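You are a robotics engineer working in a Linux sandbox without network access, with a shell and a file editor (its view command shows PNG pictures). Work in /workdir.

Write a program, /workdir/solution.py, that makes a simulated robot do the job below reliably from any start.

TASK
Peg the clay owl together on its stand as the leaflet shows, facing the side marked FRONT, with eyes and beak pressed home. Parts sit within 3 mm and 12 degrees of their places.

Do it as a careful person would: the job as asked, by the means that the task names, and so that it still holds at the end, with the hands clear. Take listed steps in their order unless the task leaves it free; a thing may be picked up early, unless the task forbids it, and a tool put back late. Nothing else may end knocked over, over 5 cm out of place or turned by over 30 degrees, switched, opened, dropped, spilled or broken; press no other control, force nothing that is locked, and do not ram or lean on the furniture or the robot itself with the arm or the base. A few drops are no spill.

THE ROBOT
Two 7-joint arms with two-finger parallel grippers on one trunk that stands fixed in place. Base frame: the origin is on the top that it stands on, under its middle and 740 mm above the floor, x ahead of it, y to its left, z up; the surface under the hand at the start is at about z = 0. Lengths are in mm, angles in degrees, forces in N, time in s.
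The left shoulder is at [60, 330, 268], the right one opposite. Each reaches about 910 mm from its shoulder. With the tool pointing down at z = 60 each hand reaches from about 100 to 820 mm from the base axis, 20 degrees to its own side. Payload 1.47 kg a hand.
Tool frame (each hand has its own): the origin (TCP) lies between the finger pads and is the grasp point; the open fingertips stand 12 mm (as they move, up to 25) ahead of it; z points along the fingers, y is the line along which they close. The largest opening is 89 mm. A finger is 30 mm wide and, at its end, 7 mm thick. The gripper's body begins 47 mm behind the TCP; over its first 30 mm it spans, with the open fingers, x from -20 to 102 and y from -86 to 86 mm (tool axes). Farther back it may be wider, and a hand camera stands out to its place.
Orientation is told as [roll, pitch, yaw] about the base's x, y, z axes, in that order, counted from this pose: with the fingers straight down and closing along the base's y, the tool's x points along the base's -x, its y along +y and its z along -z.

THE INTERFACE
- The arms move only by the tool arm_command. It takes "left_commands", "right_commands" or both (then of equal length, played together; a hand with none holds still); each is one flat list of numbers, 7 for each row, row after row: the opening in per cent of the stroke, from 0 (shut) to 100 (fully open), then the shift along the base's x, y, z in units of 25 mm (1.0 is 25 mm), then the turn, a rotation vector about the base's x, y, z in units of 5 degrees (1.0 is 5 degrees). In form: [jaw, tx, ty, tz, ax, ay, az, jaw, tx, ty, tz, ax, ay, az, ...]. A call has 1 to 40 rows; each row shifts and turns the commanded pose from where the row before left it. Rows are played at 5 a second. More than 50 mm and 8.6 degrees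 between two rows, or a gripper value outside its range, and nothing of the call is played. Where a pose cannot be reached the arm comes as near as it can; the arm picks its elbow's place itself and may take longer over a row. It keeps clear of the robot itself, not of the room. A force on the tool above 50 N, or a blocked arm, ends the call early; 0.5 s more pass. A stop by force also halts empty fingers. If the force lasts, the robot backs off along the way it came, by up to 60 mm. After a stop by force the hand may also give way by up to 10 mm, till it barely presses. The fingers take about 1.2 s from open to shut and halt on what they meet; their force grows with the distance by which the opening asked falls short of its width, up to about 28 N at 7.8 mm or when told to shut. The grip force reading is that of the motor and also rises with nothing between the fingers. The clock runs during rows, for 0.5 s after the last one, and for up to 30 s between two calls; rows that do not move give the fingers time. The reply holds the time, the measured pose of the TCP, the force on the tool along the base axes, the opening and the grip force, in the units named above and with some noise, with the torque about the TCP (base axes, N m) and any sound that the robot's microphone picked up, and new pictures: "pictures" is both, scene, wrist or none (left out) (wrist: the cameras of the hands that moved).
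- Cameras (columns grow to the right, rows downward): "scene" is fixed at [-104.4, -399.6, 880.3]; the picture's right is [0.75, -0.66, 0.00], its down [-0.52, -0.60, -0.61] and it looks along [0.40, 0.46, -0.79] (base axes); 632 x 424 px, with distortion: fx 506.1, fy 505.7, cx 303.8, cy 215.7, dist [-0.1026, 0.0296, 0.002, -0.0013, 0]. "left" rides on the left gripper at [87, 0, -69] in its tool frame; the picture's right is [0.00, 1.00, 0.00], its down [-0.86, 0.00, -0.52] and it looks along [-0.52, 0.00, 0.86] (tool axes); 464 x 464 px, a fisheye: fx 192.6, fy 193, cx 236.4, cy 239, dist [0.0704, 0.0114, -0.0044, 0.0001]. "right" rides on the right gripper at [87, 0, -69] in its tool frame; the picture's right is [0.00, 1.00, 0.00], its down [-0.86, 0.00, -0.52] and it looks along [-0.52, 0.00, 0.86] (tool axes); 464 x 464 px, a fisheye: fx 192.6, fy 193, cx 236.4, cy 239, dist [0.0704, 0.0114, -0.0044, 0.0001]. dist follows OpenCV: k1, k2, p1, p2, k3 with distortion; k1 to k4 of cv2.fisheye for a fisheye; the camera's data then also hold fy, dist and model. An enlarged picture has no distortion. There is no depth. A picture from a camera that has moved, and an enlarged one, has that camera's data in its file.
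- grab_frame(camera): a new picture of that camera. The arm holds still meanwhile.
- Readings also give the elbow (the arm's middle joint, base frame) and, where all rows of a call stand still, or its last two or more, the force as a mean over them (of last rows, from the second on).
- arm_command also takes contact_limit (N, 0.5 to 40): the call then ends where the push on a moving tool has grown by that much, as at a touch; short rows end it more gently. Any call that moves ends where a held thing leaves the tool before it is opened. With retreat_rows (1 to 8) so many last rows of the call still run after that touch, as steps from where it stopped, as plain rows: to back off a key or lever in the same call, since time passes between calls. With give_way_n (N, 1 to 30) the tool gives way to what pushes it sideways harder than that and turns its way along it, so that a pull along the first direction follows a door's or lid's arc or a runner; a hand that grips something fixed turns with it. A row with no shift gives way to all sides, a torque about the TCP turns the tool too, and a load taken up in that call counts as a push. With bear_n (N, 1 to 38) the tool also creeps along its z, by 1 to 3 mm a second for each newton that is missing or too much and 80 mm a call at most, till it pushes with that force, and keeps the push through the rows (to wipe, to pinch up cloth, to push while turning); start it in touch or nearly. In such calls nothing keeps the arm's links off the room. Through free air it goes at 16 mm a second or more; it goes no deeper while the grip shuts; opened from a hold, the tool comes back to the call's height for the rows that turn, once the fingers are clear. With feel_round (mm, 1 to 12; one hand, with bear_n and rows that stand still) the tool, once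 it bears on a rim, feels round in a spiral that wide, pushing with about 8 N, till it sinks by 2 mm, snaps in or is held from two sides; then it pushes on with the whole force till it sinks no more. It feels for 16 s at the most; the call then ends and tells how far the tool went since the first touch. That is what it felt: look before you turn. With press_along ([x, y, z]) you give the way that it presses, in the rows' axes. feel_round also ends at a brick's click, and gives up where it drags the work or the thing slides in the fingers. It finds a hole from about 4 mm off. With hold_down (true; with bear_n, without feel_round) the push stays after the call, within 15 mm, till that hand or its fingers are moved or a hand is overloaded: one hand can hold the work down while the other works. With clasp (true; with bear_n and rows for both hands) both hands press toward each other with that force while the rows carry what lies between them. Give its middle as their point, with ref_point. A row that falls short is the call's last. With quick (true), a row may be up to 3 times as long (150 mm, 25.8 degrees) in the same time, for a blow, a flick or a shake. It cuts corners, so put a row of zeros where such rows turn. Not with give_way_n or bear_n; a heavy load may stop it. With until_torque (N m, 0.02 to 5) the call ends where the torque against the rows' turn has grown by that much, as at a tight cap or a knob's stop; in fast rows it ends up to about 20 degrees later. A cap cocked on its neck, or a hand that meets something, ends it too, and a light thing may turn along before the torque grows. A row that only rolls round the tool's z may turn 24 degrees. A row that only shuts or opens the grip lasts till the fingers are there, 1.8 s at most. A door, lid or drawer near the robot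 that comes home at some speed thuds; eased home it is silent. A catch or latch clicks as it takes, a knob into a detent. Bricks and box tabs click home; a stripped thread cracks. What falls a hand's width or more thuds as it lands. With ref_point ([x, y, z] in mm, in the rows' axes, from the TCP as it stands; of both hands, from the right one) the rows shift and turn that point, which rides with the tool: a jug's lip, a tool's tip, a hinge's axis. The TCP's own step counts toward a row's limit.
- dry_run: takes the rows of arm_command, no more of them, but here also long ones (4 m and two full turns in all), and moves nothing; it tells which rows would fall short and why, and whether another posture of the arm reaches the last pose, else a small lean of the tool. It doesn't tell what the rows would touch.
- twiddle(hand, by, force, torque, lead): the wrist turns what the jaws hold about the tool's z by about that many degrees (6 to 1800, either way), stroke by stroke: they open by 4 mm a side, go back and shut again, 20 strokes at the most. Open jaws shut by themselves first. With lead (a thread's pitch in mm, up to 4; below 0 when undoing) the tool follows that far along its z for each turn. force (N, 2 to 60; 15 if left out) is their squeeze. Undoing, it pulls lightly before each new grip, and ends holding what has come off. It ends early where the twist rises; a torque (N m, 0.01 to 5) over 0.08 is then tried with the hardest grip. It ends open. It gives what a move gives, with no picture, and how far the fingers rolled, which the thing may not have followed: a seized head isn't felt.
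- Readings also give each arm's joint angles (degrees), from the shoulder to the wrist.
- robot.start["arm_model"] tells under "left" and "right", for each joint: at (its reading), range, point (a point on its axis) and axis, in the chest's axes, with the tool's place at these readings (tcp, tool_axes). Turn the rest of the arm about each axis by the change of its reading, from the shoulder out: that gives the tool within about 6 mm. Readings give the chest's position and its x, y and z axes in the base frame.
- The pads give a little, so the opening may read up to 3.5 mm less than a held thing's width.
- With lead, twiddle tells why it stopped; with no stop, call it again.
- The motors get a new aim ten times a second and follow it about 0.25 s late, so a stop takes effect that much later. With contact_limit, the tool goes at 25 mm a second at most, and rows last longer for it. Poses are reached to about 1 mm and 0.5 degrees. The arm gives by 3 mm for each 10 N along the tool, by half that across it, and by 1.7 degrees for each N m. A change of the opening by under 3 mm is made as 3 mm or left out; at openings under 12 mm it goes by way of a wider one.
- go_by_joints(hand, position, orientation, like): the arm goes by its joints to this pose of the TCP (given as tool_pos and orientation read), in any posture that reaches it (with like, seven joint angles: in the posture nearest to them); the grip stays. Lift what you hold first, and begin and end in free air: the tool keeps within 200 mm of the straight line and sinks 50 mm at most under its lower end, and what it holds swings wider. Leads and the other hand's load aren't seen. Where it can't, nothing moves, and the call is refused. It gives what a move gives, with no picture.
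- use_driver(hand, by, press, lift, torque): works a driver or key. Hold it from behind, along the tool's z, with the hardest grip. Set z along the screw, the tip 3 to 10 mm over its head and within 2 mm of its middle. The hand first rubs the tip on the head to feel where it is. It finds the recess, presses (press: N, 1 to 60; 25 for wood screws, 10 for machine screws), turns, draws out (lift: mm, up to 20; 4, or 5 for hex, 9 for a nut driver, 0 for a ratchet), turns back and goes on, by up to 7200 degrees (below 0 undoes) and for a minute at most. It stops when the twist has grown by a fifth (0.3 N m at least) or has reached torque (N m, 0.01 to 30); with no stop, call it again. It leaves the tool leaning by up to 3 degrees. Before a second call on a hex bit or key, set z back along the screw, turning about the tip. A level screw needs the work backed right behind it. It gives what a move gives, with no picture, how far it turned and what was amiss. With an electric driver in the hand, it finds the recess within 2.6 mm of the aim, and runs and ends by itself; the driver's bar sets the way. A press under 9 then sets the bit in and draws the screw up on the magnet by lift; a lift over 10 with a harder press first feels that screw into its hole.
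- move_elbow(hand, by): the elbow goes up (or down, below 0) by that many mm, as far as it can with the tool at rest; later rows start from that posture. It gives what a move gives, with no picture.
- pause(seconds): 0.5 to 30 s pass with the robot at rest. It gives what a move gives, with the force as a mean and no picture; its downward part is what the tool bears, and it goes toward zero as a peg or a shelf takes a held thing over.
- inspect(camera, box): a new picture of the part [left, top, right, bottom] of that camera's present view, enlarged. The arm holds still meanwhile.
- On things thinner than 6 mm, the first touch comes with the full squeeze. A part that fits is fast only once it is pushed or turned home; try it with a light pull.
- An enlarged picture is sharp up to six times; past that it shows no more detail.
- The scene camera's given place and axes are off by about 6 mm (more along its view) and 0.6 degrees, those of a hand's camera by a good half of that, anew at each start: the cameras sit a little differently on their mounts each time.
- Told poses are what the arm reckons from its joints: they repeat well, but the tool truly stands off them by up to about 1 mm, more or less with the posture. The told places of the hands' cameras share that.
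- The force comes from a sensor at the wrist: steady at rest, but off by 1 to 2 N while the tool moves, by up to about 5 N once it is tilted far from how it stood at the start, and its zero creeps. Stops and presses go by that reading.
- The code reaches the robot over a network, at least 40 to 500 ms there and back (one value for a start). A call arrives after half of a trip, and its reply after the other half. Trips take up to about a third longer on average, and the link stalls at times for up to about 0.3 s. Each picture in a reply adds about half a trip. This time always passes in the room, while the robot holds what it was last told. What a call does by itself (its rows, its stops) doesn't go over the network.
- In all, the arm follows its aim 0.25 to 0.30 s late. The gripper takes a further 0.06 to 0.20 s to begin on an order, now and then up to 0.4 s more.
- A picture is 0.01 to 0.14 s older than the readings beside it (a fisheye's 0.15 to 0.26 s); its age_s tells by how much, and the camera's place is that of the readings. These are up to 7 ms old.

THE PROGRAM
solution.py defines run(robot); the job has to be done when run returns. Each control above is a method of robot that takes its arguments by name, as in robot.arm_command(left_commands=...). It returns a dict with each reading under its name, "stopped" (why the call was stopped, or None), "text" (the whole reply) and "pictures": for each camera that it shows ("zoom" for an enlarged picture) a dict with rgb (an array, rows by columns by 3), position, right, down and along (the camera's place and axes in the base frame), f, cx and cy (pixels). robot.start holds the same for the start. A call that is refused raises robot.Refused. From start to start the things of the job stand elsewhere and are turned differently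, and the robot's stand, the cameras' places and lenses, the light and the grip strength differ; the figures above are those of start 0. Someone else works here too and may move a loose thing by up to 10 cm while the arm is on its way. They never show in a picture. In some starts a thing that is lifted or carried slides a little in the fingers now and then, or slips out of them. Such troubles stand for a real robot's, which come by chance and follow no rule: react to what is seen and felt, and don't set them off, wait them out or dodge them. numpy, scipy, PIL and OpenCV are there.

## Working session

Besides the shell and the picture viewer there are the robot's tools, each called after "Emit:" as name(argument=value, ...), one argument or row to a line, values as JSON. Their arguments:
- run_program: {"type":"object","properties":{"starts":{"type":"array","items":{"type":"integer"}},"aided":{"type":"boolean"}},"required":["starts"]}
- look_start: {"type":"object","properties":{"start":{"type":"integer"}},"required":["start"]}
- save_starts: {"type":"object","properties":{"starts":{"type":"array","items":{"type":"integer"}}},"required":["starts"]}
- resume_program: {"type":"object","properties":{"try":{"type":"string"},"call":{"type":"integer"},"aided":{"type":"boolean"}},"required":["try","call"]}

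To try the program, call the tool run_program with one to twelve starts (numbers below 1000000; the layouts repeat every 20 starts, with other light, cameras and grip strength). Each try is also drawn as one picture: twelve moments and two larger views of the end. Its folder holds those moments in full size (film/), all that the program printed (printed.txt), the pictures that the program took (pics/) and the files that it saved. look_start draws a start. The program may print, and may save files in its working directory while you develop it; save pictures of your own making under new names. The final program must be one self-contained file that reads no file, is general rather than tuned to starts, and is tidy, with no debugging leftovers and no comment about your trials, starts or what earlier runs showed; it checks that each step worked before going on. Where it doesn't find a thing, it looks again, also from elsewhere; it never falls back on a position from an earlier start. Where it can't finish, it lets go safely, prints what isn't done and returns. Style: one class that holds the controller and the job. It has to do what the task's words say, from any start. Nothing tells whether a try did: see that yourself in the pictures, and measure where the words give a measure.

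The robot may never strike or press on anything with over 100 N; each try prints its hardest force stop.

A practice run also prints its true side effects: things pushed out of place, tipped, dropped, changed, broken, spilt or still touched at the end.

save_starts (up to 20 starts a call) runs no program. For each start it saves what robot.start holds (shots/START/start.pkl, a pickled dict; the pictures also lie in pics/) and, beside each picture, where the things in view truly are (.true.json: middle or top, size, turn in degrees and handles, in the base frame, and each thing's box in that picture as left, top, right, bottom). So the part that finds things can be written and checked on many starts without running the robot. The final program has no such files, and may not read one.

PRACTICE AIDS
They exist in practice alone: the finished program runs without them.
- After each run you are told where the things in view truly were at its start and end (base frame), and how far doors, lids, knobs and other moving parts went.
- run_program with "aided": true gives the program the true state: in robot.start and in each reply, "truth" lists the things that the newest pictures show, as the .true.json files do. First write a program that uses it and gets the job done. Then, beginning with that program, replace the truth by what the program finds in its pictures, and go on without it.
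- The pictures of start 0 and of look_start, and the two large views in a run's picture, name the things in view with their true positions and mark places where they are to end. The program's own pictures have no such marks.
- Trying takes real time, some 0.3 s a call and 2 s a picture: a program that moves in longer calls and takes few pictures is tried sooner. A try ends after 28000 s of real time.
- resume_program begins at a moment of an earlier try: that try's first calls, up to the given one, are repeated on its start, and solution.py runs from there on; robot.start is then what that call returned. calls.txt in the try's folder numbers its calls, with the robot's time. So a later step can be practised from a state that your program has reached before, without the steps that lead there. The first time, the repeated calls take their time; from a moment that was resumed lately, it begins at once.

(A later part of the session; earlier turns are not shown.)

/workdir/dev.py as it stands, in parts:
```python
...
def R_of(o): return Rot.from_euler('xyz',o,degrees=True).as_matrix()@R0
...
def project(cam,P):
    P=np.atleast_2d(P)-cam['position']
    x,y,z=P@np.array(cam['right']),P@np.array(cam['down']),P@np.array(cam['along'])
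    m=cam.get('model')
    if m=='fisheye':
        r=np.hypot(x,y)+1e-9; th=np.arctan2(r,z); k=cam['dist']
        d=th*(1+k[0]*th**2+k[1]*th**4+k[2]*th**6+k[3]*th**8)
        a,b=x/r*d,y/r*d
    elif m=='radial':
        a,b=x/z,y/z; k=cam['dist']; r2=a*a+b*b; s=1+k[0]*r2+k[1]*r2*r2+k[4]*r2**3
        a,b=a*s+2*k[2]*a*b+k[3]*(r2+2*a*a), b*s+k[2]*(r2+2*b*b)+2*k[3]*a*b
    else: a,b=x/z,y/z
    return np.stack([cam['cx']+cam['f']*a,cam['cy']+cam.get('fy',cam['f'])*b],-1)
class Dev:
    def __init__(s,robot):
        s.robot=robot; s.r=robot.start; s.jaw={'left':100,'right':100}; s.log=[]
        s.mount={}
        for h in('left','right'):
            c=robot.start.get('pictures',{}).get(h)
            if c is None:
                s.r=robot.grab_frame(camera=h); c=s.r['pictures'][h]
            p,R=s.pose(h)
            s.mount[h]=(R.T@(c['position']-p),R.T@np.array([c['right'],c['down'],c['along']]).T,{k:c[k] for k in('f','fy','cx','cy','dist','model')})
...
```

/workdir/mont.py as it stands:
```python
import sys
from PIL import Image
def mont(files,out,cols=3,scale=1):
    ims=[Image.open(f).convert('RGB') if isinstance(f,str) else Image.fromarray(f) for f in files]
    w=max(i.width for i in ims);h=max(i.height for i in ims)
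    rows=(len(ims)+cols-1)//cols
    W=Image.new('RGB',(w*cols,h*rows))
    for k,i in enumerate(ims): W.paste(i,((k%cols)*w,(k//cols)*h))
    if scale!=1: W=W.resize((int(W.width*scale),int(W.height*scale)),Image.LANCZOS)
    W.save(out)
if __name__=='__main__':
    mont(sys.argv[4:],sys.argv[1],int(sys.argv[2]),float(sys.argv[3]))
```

View /workdir/v/m.png

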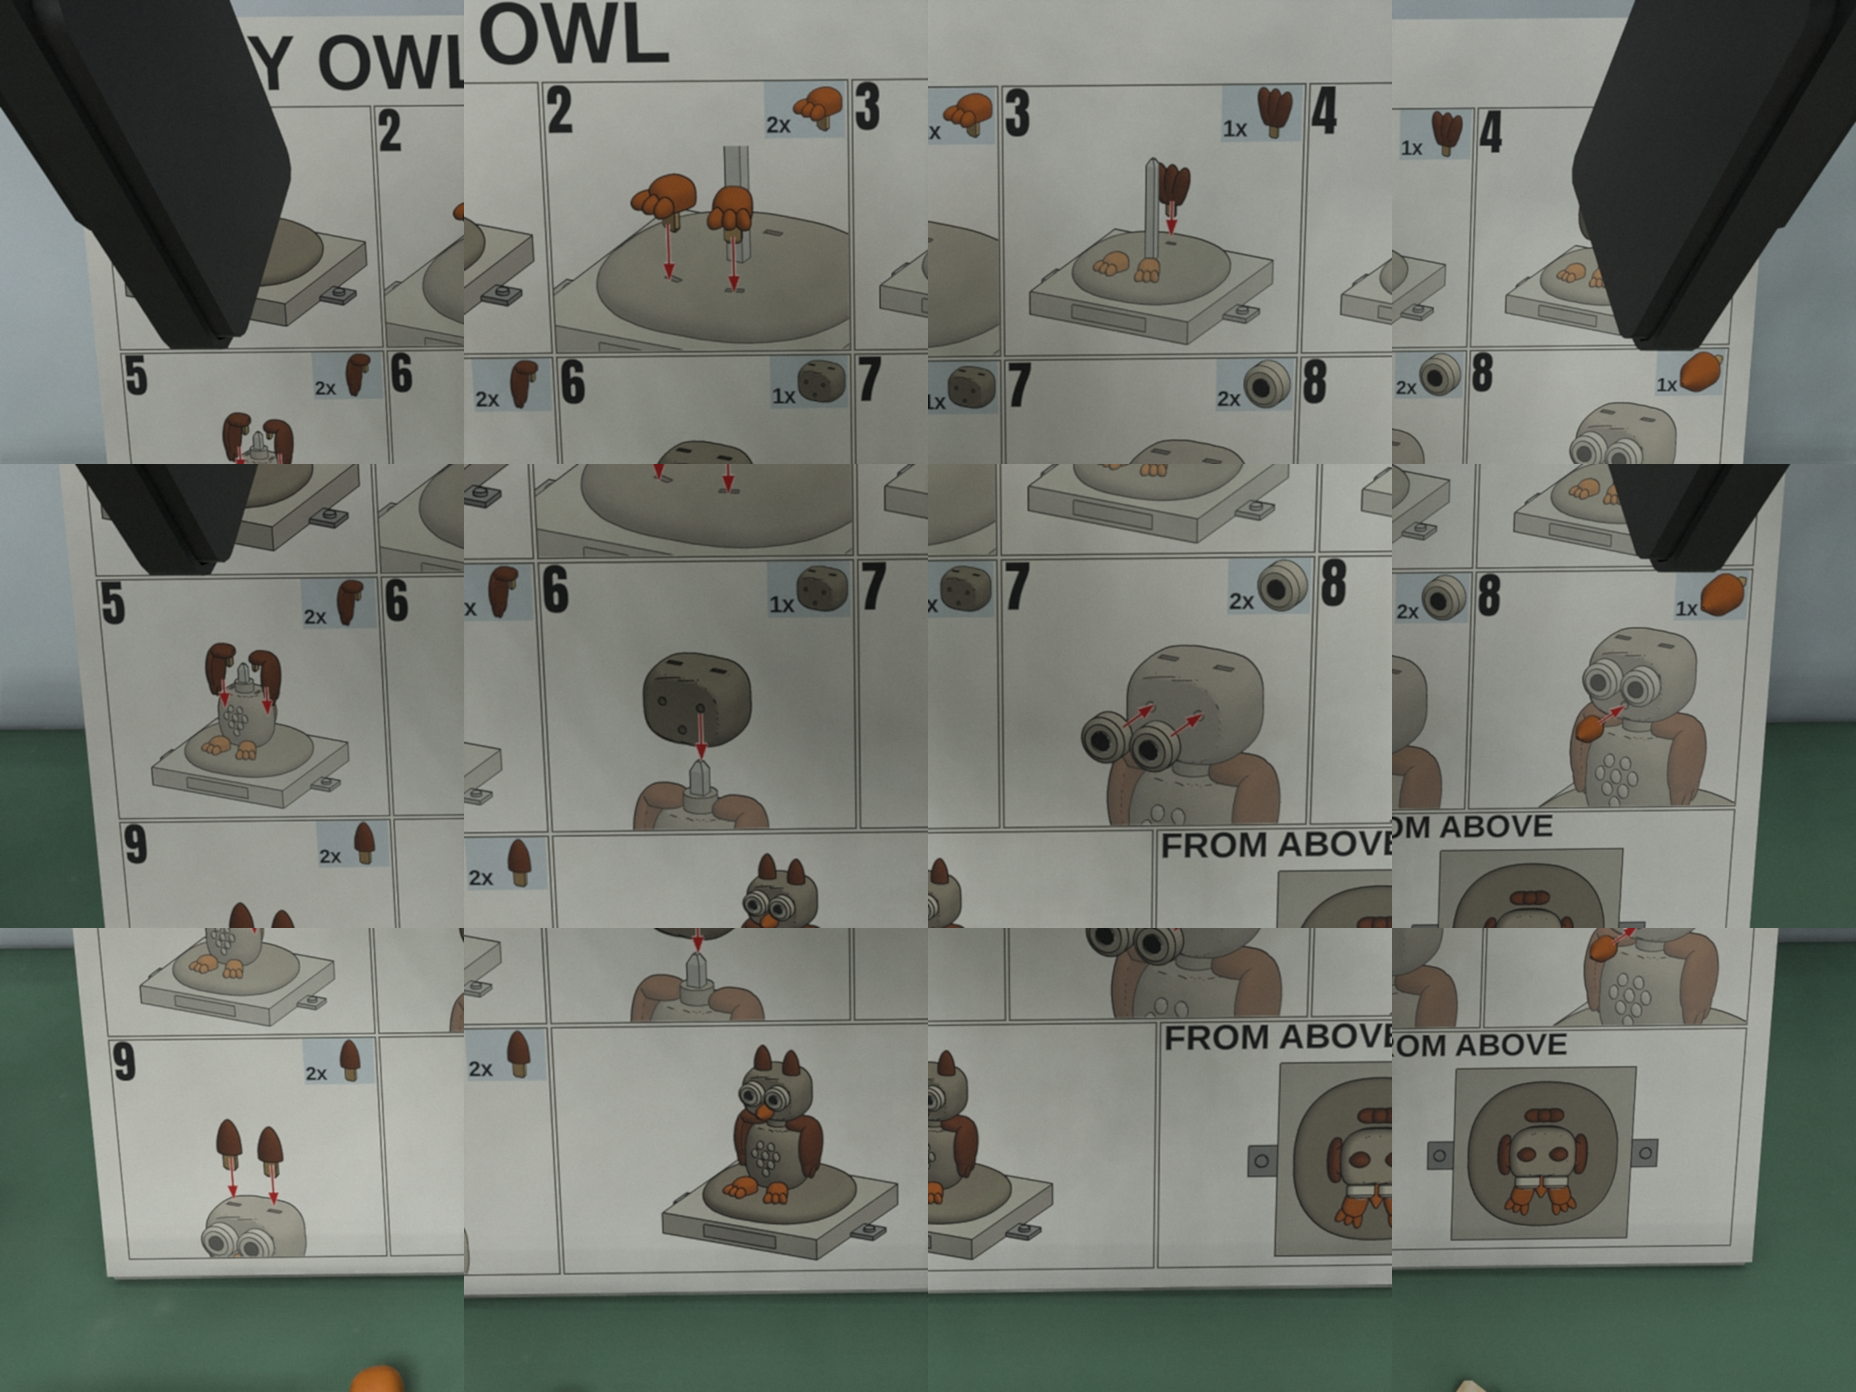

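```bash
cd /workdir; cat > ortho.py <<'EOF'
from dev import *
import cv2
from mont import mont
ims=[]
for s in range(20):
    d=pickle.load(open(f'shots/{s}/start.pkl','rb'))
    X,Y=np.meshgrid(np.arange(850,-150,-3.),np.arange(700,-700,-3.),indexing='ij')
    P=np.stack([X,Y,0*X],-1).reshape(-1,3)
    out=np.zeros(X.shape+(3,),np.uint8)
    for h in('left','right'):
        c=d['pictures'][h]; u=project(c,P).reshape(X.shape+(2,)).astype(np.float32)
        im=cv2.remap(c['rgb'],u[...,0],u[...,1],cv2.INTER_LINEAR)
        m=(Y>0) if h=='left' else (Y<=0)
        out[m]=im[m]
    for x in(700,): out[int((850-x)/3),::4]=(255,0,0)
    for y in(-500,500): out[::4,int((700-y)/3)]=(255,0,0)
    cv2.putText(out,str(s),(5,20),0,.7,(255,255,0),2)
    ims.append(out)
    print(s,d['left_tool_pos'],d['left_orientation'],d['right_tool_pos'],d['right_orientation'],d['right_elbow'],d['right_joint angles'],d['pictures']['scene']['position'],d['chest position'],d['pictures']['left']['f'],d['pictures']['scene']['f'])
mont(ims,'v/m.png',4)
EOF
python3 ortho.py
```

```text
0 [351.4, 172.8, 326.1] [0.0, 0.0, 0.0] [368.3, -133.8, 378.7] [0.0, 0.0, 0.0] [40.2, -395.9, 558.0] [58.2, -22.6, -19.8, 112.9, -7.5, 88.5, -140.0] [-104.4 -399.6  880.3] [0.1, -0.0, 268.1] 192.6 506.1
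1 [353.0, 169.5, 365.8] [0.0, 0.0, 0.0] [361.3, -150.7, 359.8] [0.0, -0.1, 0.1] [29.1, -413.1, 552.0] [57.7, -26.5, -20.3, 118.8, -9.0, 86.2, -140.1] [ 48.3 736.7 683.7] [0.1, 0.1, 268.1] 192.6 518.3
2 [318.6, -34.9, 382.3] [0.0, 0.0, 0.0] [437.0, -484.9, 335.2] [0.0, 0.0, 0.0] [73.0, -261.9, 557.9] [-71.3, -19.4, 41.1, 113.6, 12.7, 81.5, 146.2] [-229.1  255.4  848.9] [0.1, -0.0, 268.0] 192.6 459.9
3 [388.4, 49.0, 333.8] [0.0, 0.0, 0.0] [414.9, -316.1, 300.8] [-0.1, 0.0, 0.0] [106.1, -69.1, 404.2] [-91.0, -68.9, 52.2, 123.1, 50.2, 106.3, 132.6] [-94.4  -6.9 783.1] [-0.0, -0.1, 267.9] 192.6 301.3
4 [462.2, 25.7, 306.3] [0.0, -0.1, 0.0] [471.0, -424.3, 301.9] [-0.1, 0.0, 0.0] [72.0, -271.0, 560.1] [-63.6, -16.4, 44.7, 116.4, 11.8, 75.6, 157.0] [  -9.6  -22.7 1151.3] [0.1, -0.1, 267.9] 192.6 470.6
5 [339.9, 195.4, 409.5] [0.0, 0.0, 0.0] [387.4, -55.5, 340.2] [0.0, 0.0, 0.0] [59.9, -328.1, 565.8] [37.7, -10.0, 2.0, 109.2, 0.3, 80.7, -140.3] [-96.6   9.2 781.5] [-0.1, -0.0, 268.1] 192.6 321.7
6 [365.9, 139.5, 311.0] [0.0, 0.0, -0.1] [413.4, -206.7, 322.5] [-0.1, 0.0, 0.0] [44.8, -421.2, 551.1] [61.8, -25.5, -34.1, 121.3, -14.3, 80.7, -147.3] [  76.5  -33.1 1133. ] [0.0, 0.1, 267.8] 192.6 487.0
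7 [350.1, 176.3, 371.2] [-0.1, 0.0, 0.2] [362.0, -150.3, 332.5] [0.0, 0.0, 0.0] [32.2, -419.9, 549.8] [60.2, -27.4, -22.8, 123.5, -10.4, 82.1, -138.8] [-174.7 -402.6  896.5] [0.1, -0.0, 267.8] 192.6 533.6
8 [357.9, 158.9, 374.7] [0.0, 0.0, -0.1] [365.7, -140.1, 389.2] [0.0, -0.1, 0.0] [36.9, -398.9, 557.0] [57.5, -23.3, -19.3, 111.8, -7.6, 90.3, -140.4] [-145.5 1340.5 1026.3] [-0.0, 0.1, 267.9] 192.6 533.6
9 [390.6, 28.9, 318.7] [0.0, 0.0, 0.0] [358.6, -292.5, 349.2] [0.0, 0.0, 0.0] [-45.0, -413.0, 533.9] [31.6, -36.3, -16.8, 127.5, -9.9, 87.7, -161.6] [ 14.7 722.  732.4] [0.0, 0.0, 268.0] 192.6 521.7
10 [389.5, 40.1, 330.5] [0.0, 0.0, 0.0] [399.7, -233.9, 316.5] [-0.1, 0.1, -0.1] [59.1, -486.8, 521.2] [76.3, -38.3, -44.1, 124.7, -25.7, 85.6, -138.7] [-167.6 -456.2  902.6] [0.1, -0.1, 268.0] 192.6 533.6
11 [316.9, 46.3, 388.1] [0.0, 0.0, 0.0] [384.2, -317.2, 304.4] [0.0, 0.0, 0.0] [-11.0, -475.0, 517.9] [52.8, -40.5, -36.8, 131.3, -23.1, 83.7, -154.1] [ -99.1 -437.6  925. ] [0.1, -0.1, 267.8] 192.6 469.5
12 [332.0, 207.8, 392.5] [0.0, 0.0, 0.0] [374.7, -113.8, 349.1] [-0.1, 0.1, 0.0] [44.1, -380.0, 561.0] [55.3, -19.5, -17.1, 115.7, -5.6, 83.2, -140.1] [-244.2 -307.2  766.9] [0.0, 0.0, 268.1] 192.6 502.4
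13 [379.7, 95.4, 332.2] [0.0, 0.0, 0.0] [330.1, -210.6, 394.0] [0.0, 0.0, 0.0] [-21.1, -426.0, 538.2] [44.4, -34.8, -13.2, 119.6, -7.5, 94.4, -147.1] [ 72.1 820.1 567.6] [-0.0, 0.1, 268.1] 192.6 533.6
14 [361.8, 149.7, 355.3] [-0.1, -0.1, 0.0] [372.7, -120.9, 300.8] [0.0, 0.0, 0.0] [30.1, -374.9, 561.1] [45.9, -20.3, -10.3, 124.9, -3.7, 75.2, -142.8] [ -72.5 -134.4 1103.3] [-0.3, -0.0, 268.1] 192.6 529.3
15 [384.1, 78.9, 330.8] [0.1, 0.0, 0.1] [341.9, -191.4, 376.4] [0.0, 0.0, 0.0] [-7.0, -421.0, 543.1] [47.0, -32.1, -14.3, 120.8, -7.5, 90.5, -145.2] [101.4 818.4 518.8] [0.0, -0.0, 268.1] 192.6 522.8
16 [391.9, 2.4, 402.5] [0.0, 0.0, 0.1] [354.7, -297.1, 345.5] [0.1, -0.1, -0.1] [27.0, -538.8, 477.0] [72.2, -53.0, -38.4, 126.7, -30.1, 98.1, -138.0] [ 84.5 715.2 663. ] [-0.0, 0.1, 267.9] 192.6 471.3
17 [426.6, 179.1, 302.9] [0.0, 0.0, 0.0] [405.1, -225.8, 308.6] [0.0, -0.2, 0.2] [26.0, -423.0, 548.8] [54.3, -27.6, -30.0, 126.0, -13.8, 78.5, -150.2] [-169.5 -270.9  881.3] [-0.1, -0.1, 268.0] 192.6 439.2
18 [456.6, 75.7, 399.2] [0.0, 0.0, 0.0] [379.4, -264.8, 301.1] [0.0, 0.0, 0.0] [-23.0, -407.9, 543.1] [34.9, -31.9, -18.2, 132.6, -9.7, 78.2, -158.7] [-143.4   67.2 1058.7] [0.1, -0.2, 267.9] 192.6 415.6
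19 [314.0, -63.4, 406.4] [0.1, 0.0, 0.0] [346.2, -521.2, 301.0] [0.0, 0.0, 0.0] [17.0, -249.0, 551.0] [-53.4, -27.6, 15.8, 130.0, 7.4, 76.8, 139.0] [ -12.1   29.7 1112.3] [-0.0, 0.0, 268.1] 192.6 533.6
```

View /workdir/v/m.png

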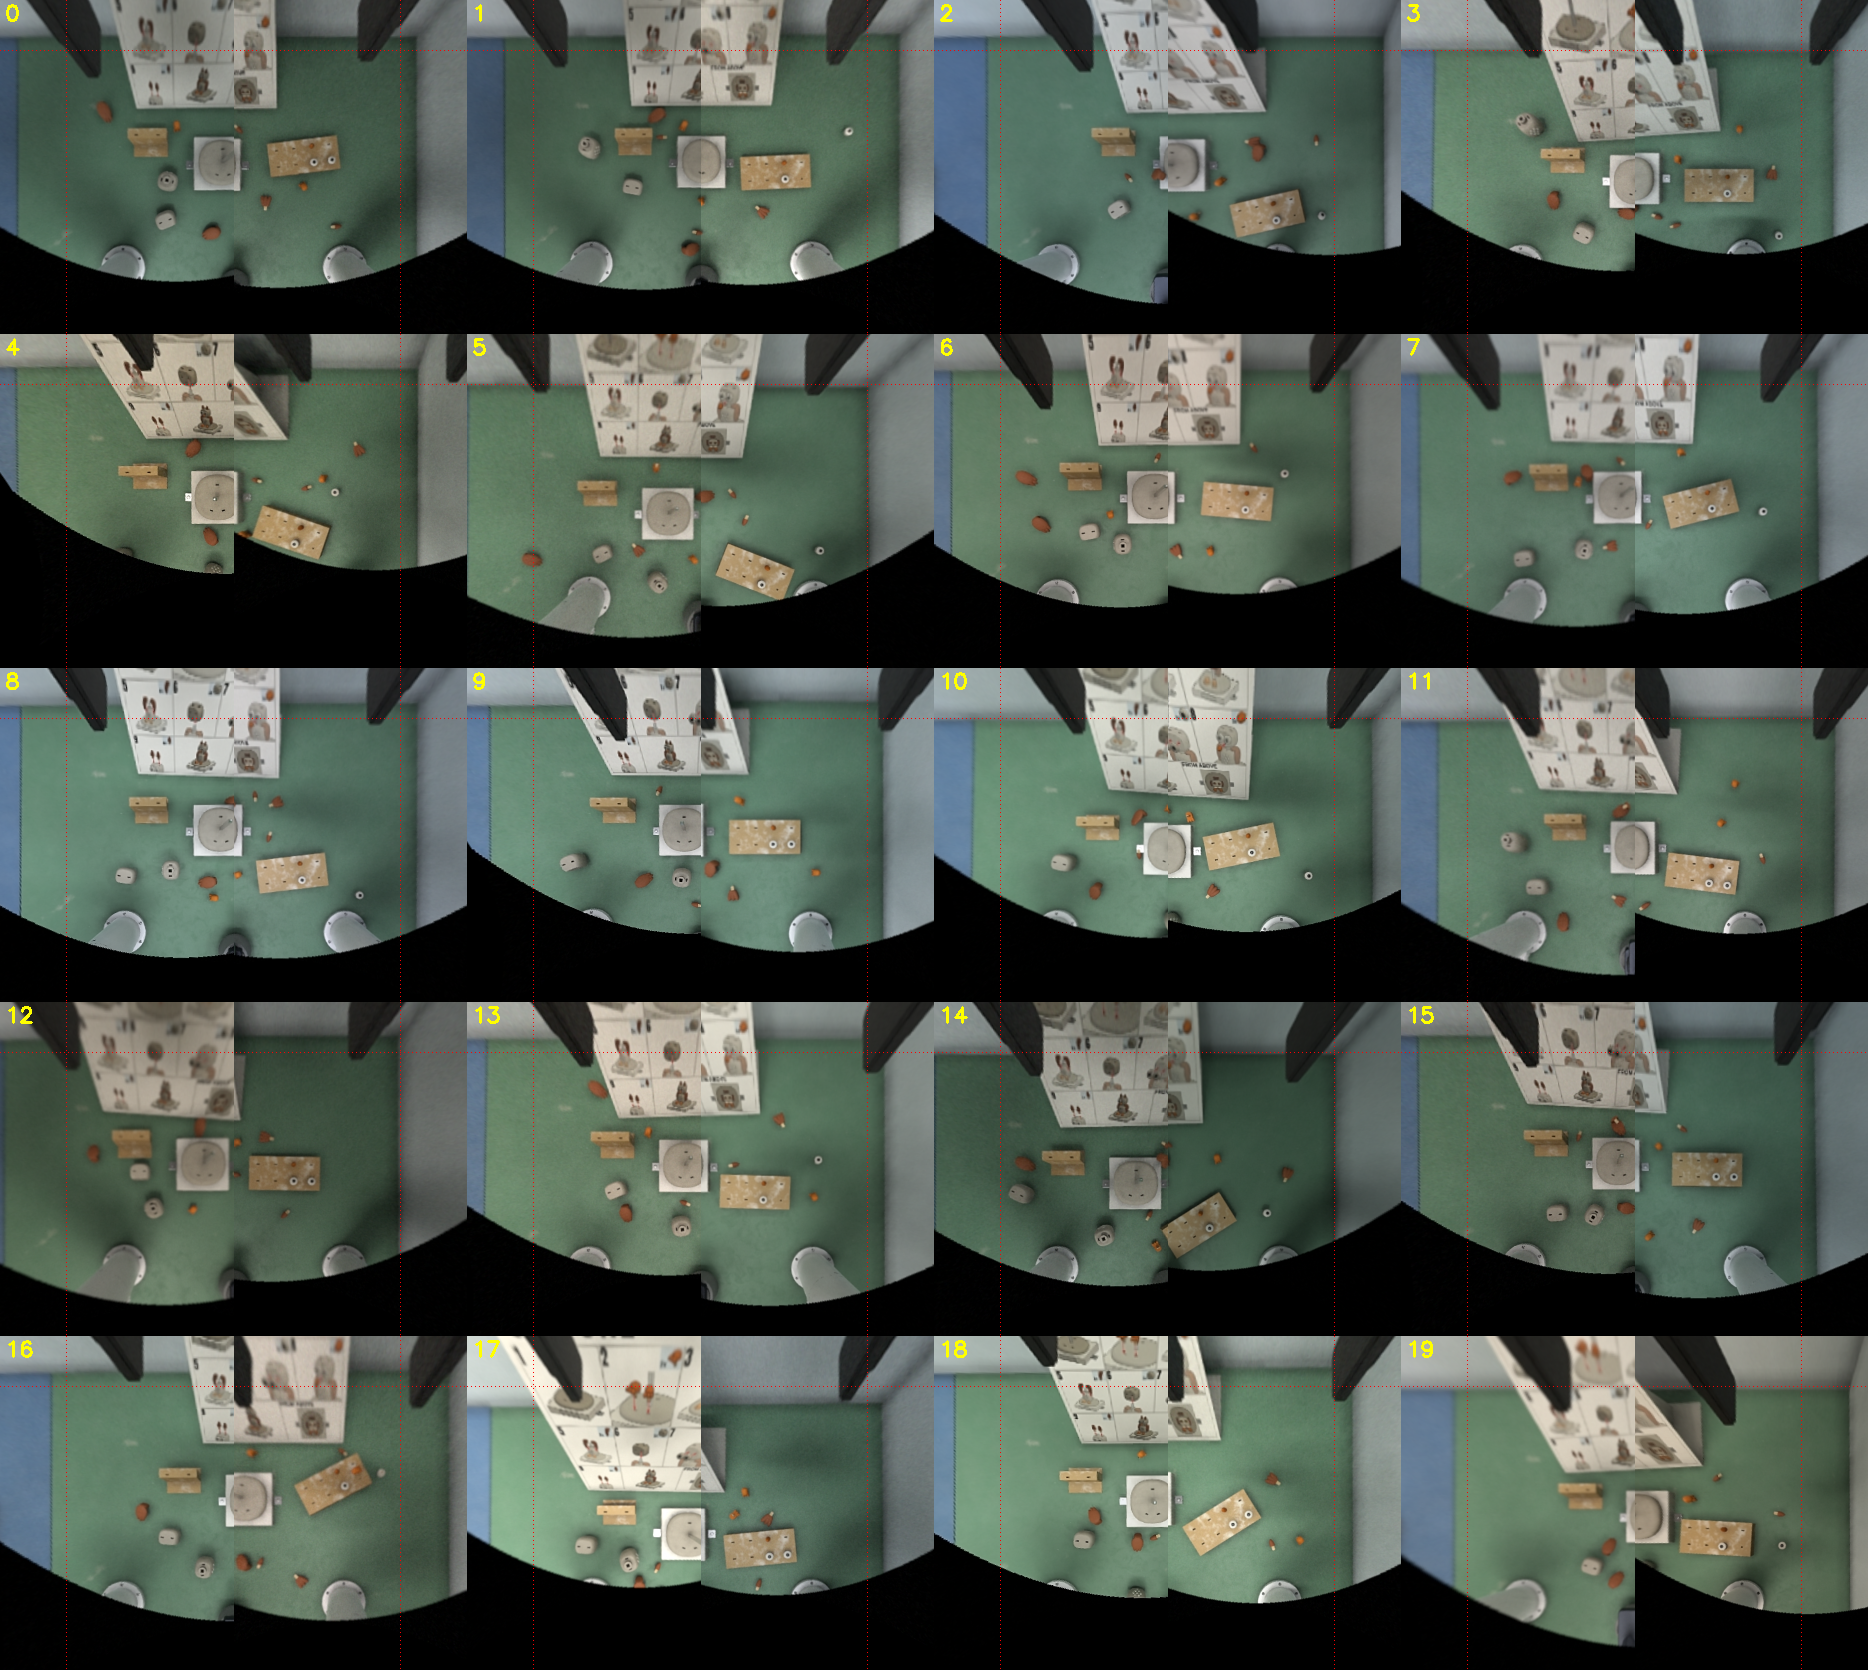

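```bash
cd /workdir; which gcc cc; free -g | head -2; python3 -V; pip list 2>/dev/null | head -40; cat > k0.py <<'EOF'
from dev import *
np.set_printoptions(precision=3,suppress=True,linewidth=150)
def fk(m,q):
    T=np.eye(4); pts=[];axs=[]
    for i in range(7):
        a=np.array(m['axis'][i]);a/=np.linalg.norm(a);p=np.array(m['point'][i])
        pts.append(T[:3,:3]@p+T[:3,3]);axs.append(T[:3,:3]@a)
        R=Rot.from_rotvec(a*(q[i]-m['at'][i]),degrees=True).as_matrix()
        E=np.eye(4);E[:3,:3]=R;E[:3,3]=p-R@p;T=T@E
    return np.array(pts),np.array(axs),T[:3,:3]@m['tcp']+T[:3,3],T[:3,:3]@np.array(m['tool_axes']).T
for s in(0,3):
  d=pickle.load(open(f'shots/{s}/start.pkl','rb'))
  for h in('left','right'):
    m=d['arm_model'][h]
    o=fk(m,[0,0,0,0,0,0,0]); print(np.degrees(np.arctan2(o[1][4][0],o[1][4][2])))
    if s==0: print(np.c_[o[0],o[1]],o[2],o[3])
d0=pickle.load(open(f'shots/0/start.pkl','rb'))
for s in (1,2,3,19):
  d=pickle.load(open(f'shots/{s}/start.pkl','rb'))
  for h in('left','right'):
    print(fk(d0['arm_model'][h],d[h+'_joint angles'])[2]+[0,0,268]-d[h+'_tool_pos'])
m=d0['arm_model']['left'];q=np.array(m['at']);_,_,p0,Ra=fk(m,q);p1=np.array([400,82,32.]);w=Rot.from_matrix(R_of([0,-20,0])@Ra.T).as_rotvec()
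for i in range(50):
    P,A,p,R=fk(m,q);J=np.r_[np.cross(A,p-P).T,A.T];q=q+np.degrees(np.linalg.pinv(J)@np.r_[p1-p0,w]/50)
print(q)
for s in range(20):
  d=pickle.load(open(f'shots/{s}/start.pkl','rb'))
  if s<4:
   for h in('left','right'):
    c=d['pictures'][h];R=R_of(d[h+'_orientation']);print(R.T@(c['position']-d[h+'_tool_pos']),R.T@c['along'],R.T@c['right'],c['f'],c['fy'],c['cx'],c['cy'],c['dist'])
EOF
python3 k0.py
```

```text
               total        used        free      shared  buff/cache   available
Mem:               3           0           3           0           0           3
Python 3.13.15
179.99214312156172
[[ 60.    330.      0.      0.      0.     -1.   ]
 [ 60.    330.      0.     -0.      1.      0.   ]
 [ 60.027 330.002 293.007   0.     -0.     -1.   ]
 [112.468 330.014 293.064  -0.      1.      0.   ]
 [ 34.916 329.947 635.589   0.      0.     -1.   ]
 [ 34.916 329.947 635.589  -0.      1.      0.   ]
 [-41.075 329.963 732.569   0.      0.     -1.   ]] [-41.063 329.95  882.369] [[-1.  0. -0.]
 [-0. -1. -0.]
 [-0. -0.  1.]]
-0.00802668425073745
[[  60.    -330.       0.       0.       0.       1.   ]
 [  60.    -330.       0.      -0.       1.       0.   ]
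 [  59.965 -330.021  293.014   -0.       0.       1.   ]
 [ 112.445 -329.992  293.029    0.       1.      -0.   ]
 [  34.911 -329.987  635.601   -0.       0.       1.   ]
 [  34.911 -329.987  635.601    0.       1.      -0.   ]
 [ -41.111 -329.943  732.597    0.       0.       1.   ]] [ -41.194 -329.934  882.397] [[-1. -0.  0.]
 [ 0. -1.  0.]
 [ 0.  0.  1.]]
-179.99889150277502
-0.003333828464202068
[-0.137  0.314 -0.067]
[0.03  0.052 0.105]
[ 0.03  -0.116  0.38 ]
[-0.275  0.113 -0.526]
[-0.085 -0.37   0.029]
[-0.331 -0.275  0.367]
[ 0.265  0.02  -0.057]
[-0.402 -0.16  -0.021]
[  62.495  -24.069  -17.25   132.19   -24.801   58.809 -123.563]
[ 85.9  -0.3 -69.1] [-0.516  0.     0.856] [0.001 1.    0.   ] 192.6 193.0 236.4 239.0 [ 0.07   0.011 -0.004  0.   ]
[ 87.3   0.8 -69.3] [-0.517  0.     0.856] [0.001 1.    0.   ] 192.6 193.0 236.4 239.0 [ 0.07   0.011 -0.004  0.   ]
[ 87.1  -0.3 -69. ] [-0.518 -0.001  0.856] [0.001 1.    0.001] 192.6 193.0 236.4 239.0 [ 0.07   0.011 -0.004  0.   ]
[ 86.38   -0.249 -69.051] [-0.519  0.     0.855] [0.001 1.    0.   ] 192.6 193.0 236.4 239.0 [ 0.07   0.011 -0.004  0.   ]
[ 86.   -0.1 -68.9] [-0.517  0.     0.856] [ 0.001  1.    -0.   ] 192.6 193.0 236.4 239.0 [ 0.07   0.011 -0.004  0.   ]
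[ 87.    0.8 -68.9] [-0.518  0.001  0.855] [ 0.001  1.    -0.   ] 192.6 193.0 236.4 239.0 [ 0.07   0.011 -0.004  0.   ]
[ 86.8  -0.9 -69. ] [-0.517 -0.001  0.856] [-0.002  1.    -0.   ] 192.6 193.0 236.4 239.0 [ 0.07   0.011 -0.004  0.   ]
[ 85.      0.082 -67.8  ] [-0.517  0.     0.856] [-0.     1.    -0.001] 192.6 193.0 236.4 239.0 [ 0.07   0.011 -0.004  0.   ]which: no gcc in (/usr/local/sbin:/usr/local/bin:/usr/sbin:/usr/bin:/sbin:/bin)
which: no cc in (/usr/local/sbin:/usr/local/bin:/usr/sbin:/usr/bin:/sbin:/bin)
```

```bash
cd /workdir; cat > k1.py <<'EOF'
from dev import *
import cv2,sys
from mont import mont
JP=np.array([[0,0,0],[0,0,0],[0,0,293],[52.5,0,293],[-25,0,635.5],[-25,0,635.5],[-101,0,732.5]],float)
def frames(h,q):
    sg=-1 if h=='left' else 1
    T=np.eye(4);T[:3,3]=[60,-330*sg,268];out=[T]
    for i in range(7):
        a=np.array([0,1,0.]) if i%2 else np.array([0,0,sg])
        R=Rot.from_rotvec(a*q[i],degrees=True).as_matrix()
        E=np.eye(4);E[:3,:3]=R;E[:3,3]=JP[i]-R@JP[i];T=T@E;out.append(T)
    return out
CAPS=[(0,(0,0,-268),(0,0,-100),47),
(1,(0,0,-100),(0,0,0),47),(1,(0,0,0),(0,60,0),47),
(2,(0,60,0),(0,85,0),47),(2,(0,85,0),(0,85,50),45),(2,(0,85,50),(0,0,135),45),(2,(0,0,135),(0,0,190),44),
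(3,(0,0,190),(0,0,225),44),(3,(0,0,225),(52.5,0,293),44),(3,(52.5,0,293),(52.5,-50,293),44),
(4,(52.5,-50,293),(52.5,-85,293),44),(4,(52.5,-85,293),(15,-80,340),42),(4,(15,-80,340),(-25,0,400),42),(4,(-25,0,400),(-25,0,470),40),
(5,(-25,0,470),(-25,0,635),39),(5,(-25,0,635),(-25,-50,635),39),
(6,(-25,-50,635),(-25,-70,635),39),(6,(-25,-70,635),(-80,-60,635),39),(6,(-80,-60,635),(-101,0,640),40),(6,(-101,0,640),(-101,0,732),40),
]
if __name__=='__main__':
  ims=[]
  for s in (3,4,5,6,8,19):
    d=pickle.load(open(f'shots/{s}/start.pkl','rb'));c=d['pictures']['scene'];im=cv2.resize(c['rgb'],None,fx=1.5,fy=1.5)
    for h in('left','right'):
        F=frames(h,d[h+'_joint angles']);m=np.zeros(im.shape[:2],np.uint8)
        v=np.random.randn(500,3);v/=np.linalg.norm(v,axis=1)[:,None]
        for l,a,b,r in CAPS:
            P=np.r_[a+r*v,b+r*v]@F[l][:3,:3].T+F[l][:3,3]
            u=project(c,P)*1.5
            if np.abs(u).max()<5000: cv2.fillConvexPoly(m,cv2.convexHull(u.astype(np.int32)),255)
        cv2.drawContours(im,cv2.findContours(m,cv2.RETR_LIST,1)[0],-1,(255,0,0),1)
    ims.append(im)
  mont(ims,'v/m.png',2)
EOF
python3 k1.py
```

```text
(no output)
```

View /workdir/v/m.png

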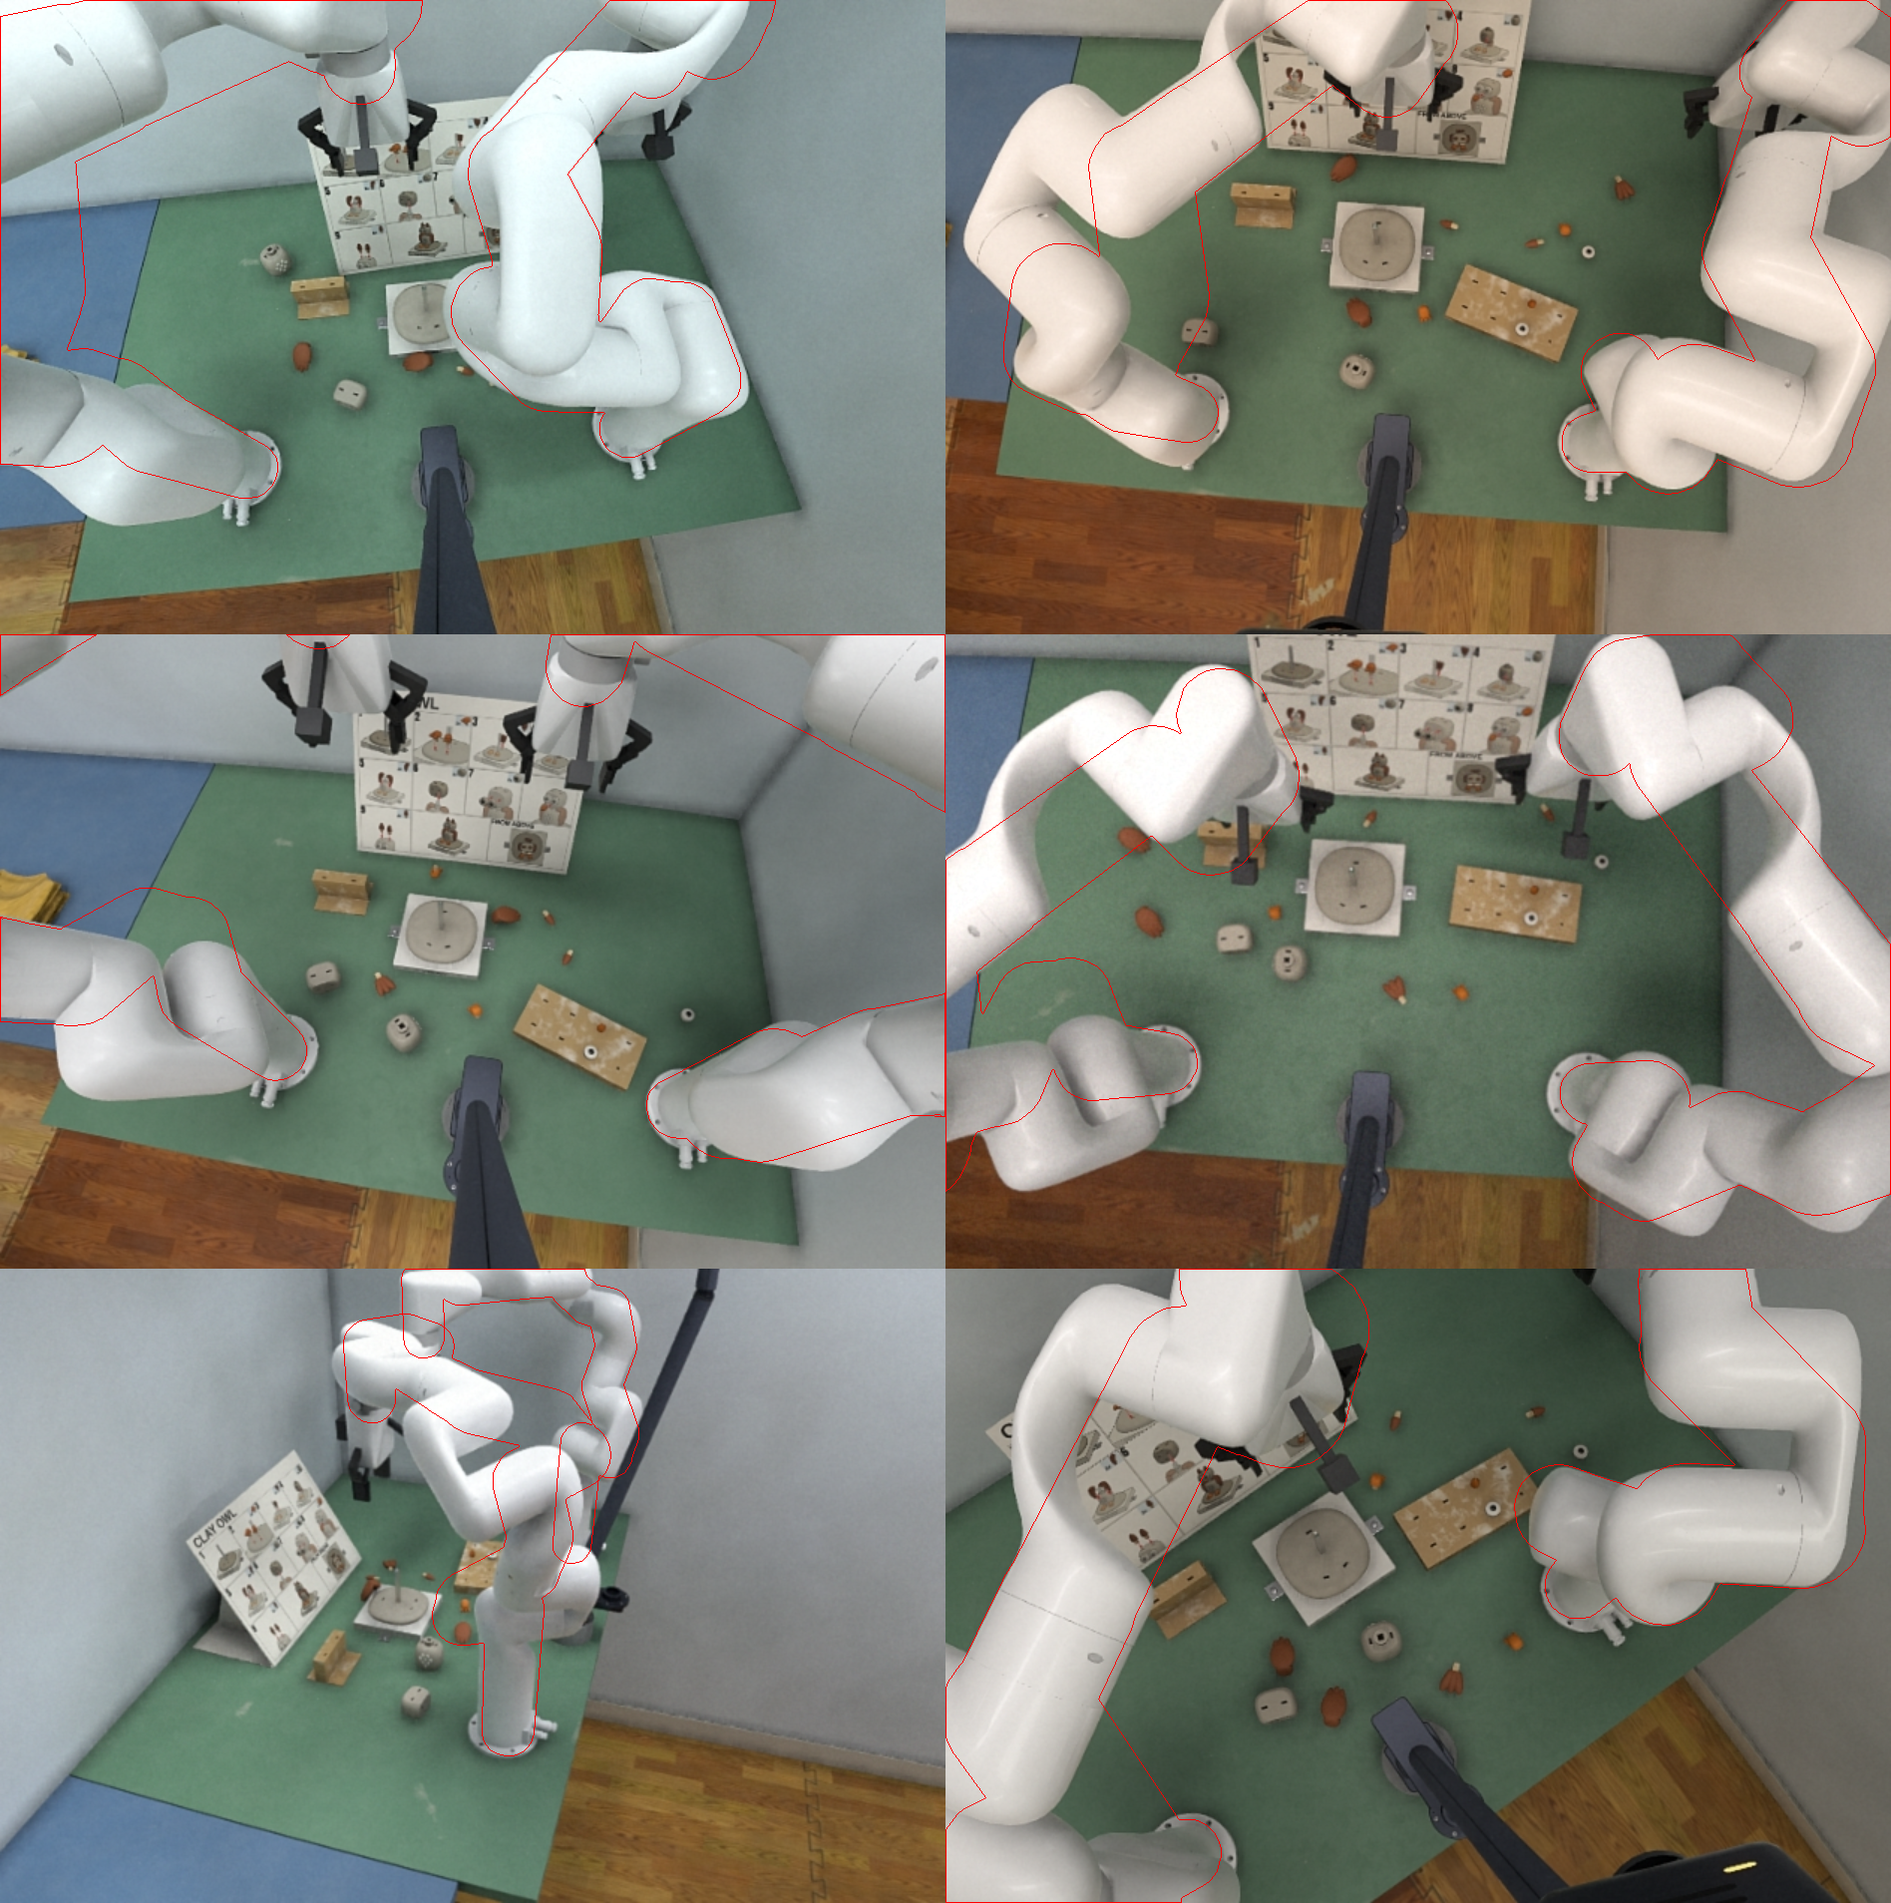

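```bash
cd /workdir; python3 - <<'EOF'
import re
s=open('k1.py').read()
a=s.index('CAPS=[');b=s.index("if __name__")
s=s[:a]+'''CAPS=[(0,(0,0,-268),(0,0,-100),47),
(1,(0,0,-100),(0,-8,5),47),(1,(0,-8,5),(0,60,0),47),
(2,(0,60,0),(0,88,-3),47),(2,(0,88,-3),(0,90,100),44),(2,(0,90,100),(0,0,115),46),(2,(0,0,115),(0,0,190),44),
(3,(0,0,190),(0,0,265),44),(3,(0,0,265),(52.5,5,293),44),(3,(52.5,5,293),(52.5,-50,293),44),
(4,(52.5,-50,293),(52.5,-78,293),42),(4,(52.5,-78,293),(-22,-78,385),40),(4,(-22,-78,385),(-25,0,395),42),(4,(-25,0,395),(-25,0,470),40),
(5,(-25,0,470),(-25,0,505),39),(5,(-25,0,505),(-25,-70,565),36),(5,(-25,-70,565),(-25,-70,638),38),
(6,(-25,-70,638),(-25,8,633),39),(6,(-25,8,633),(-101,0,630),40),(6,(-101,0,630),(-101,0,732),40),
]
'''+s[b:]
s=s.replace("P=np.r_[a+r*v,b+r*v]@","P=(np.r_[a+r*v,b+r*v]*[1,-1 if h=='left' else 1,1])@").replace("(3,4,5,6,8,19)","(3,4,18,6,8,19)").replace("mont(ims,'v/m.png',2)","mont(ims,'v/m.png',2,.8)")
open('k1.py','w').write(s)
EOF
python3 k1.py
```

```text
(no output)
```

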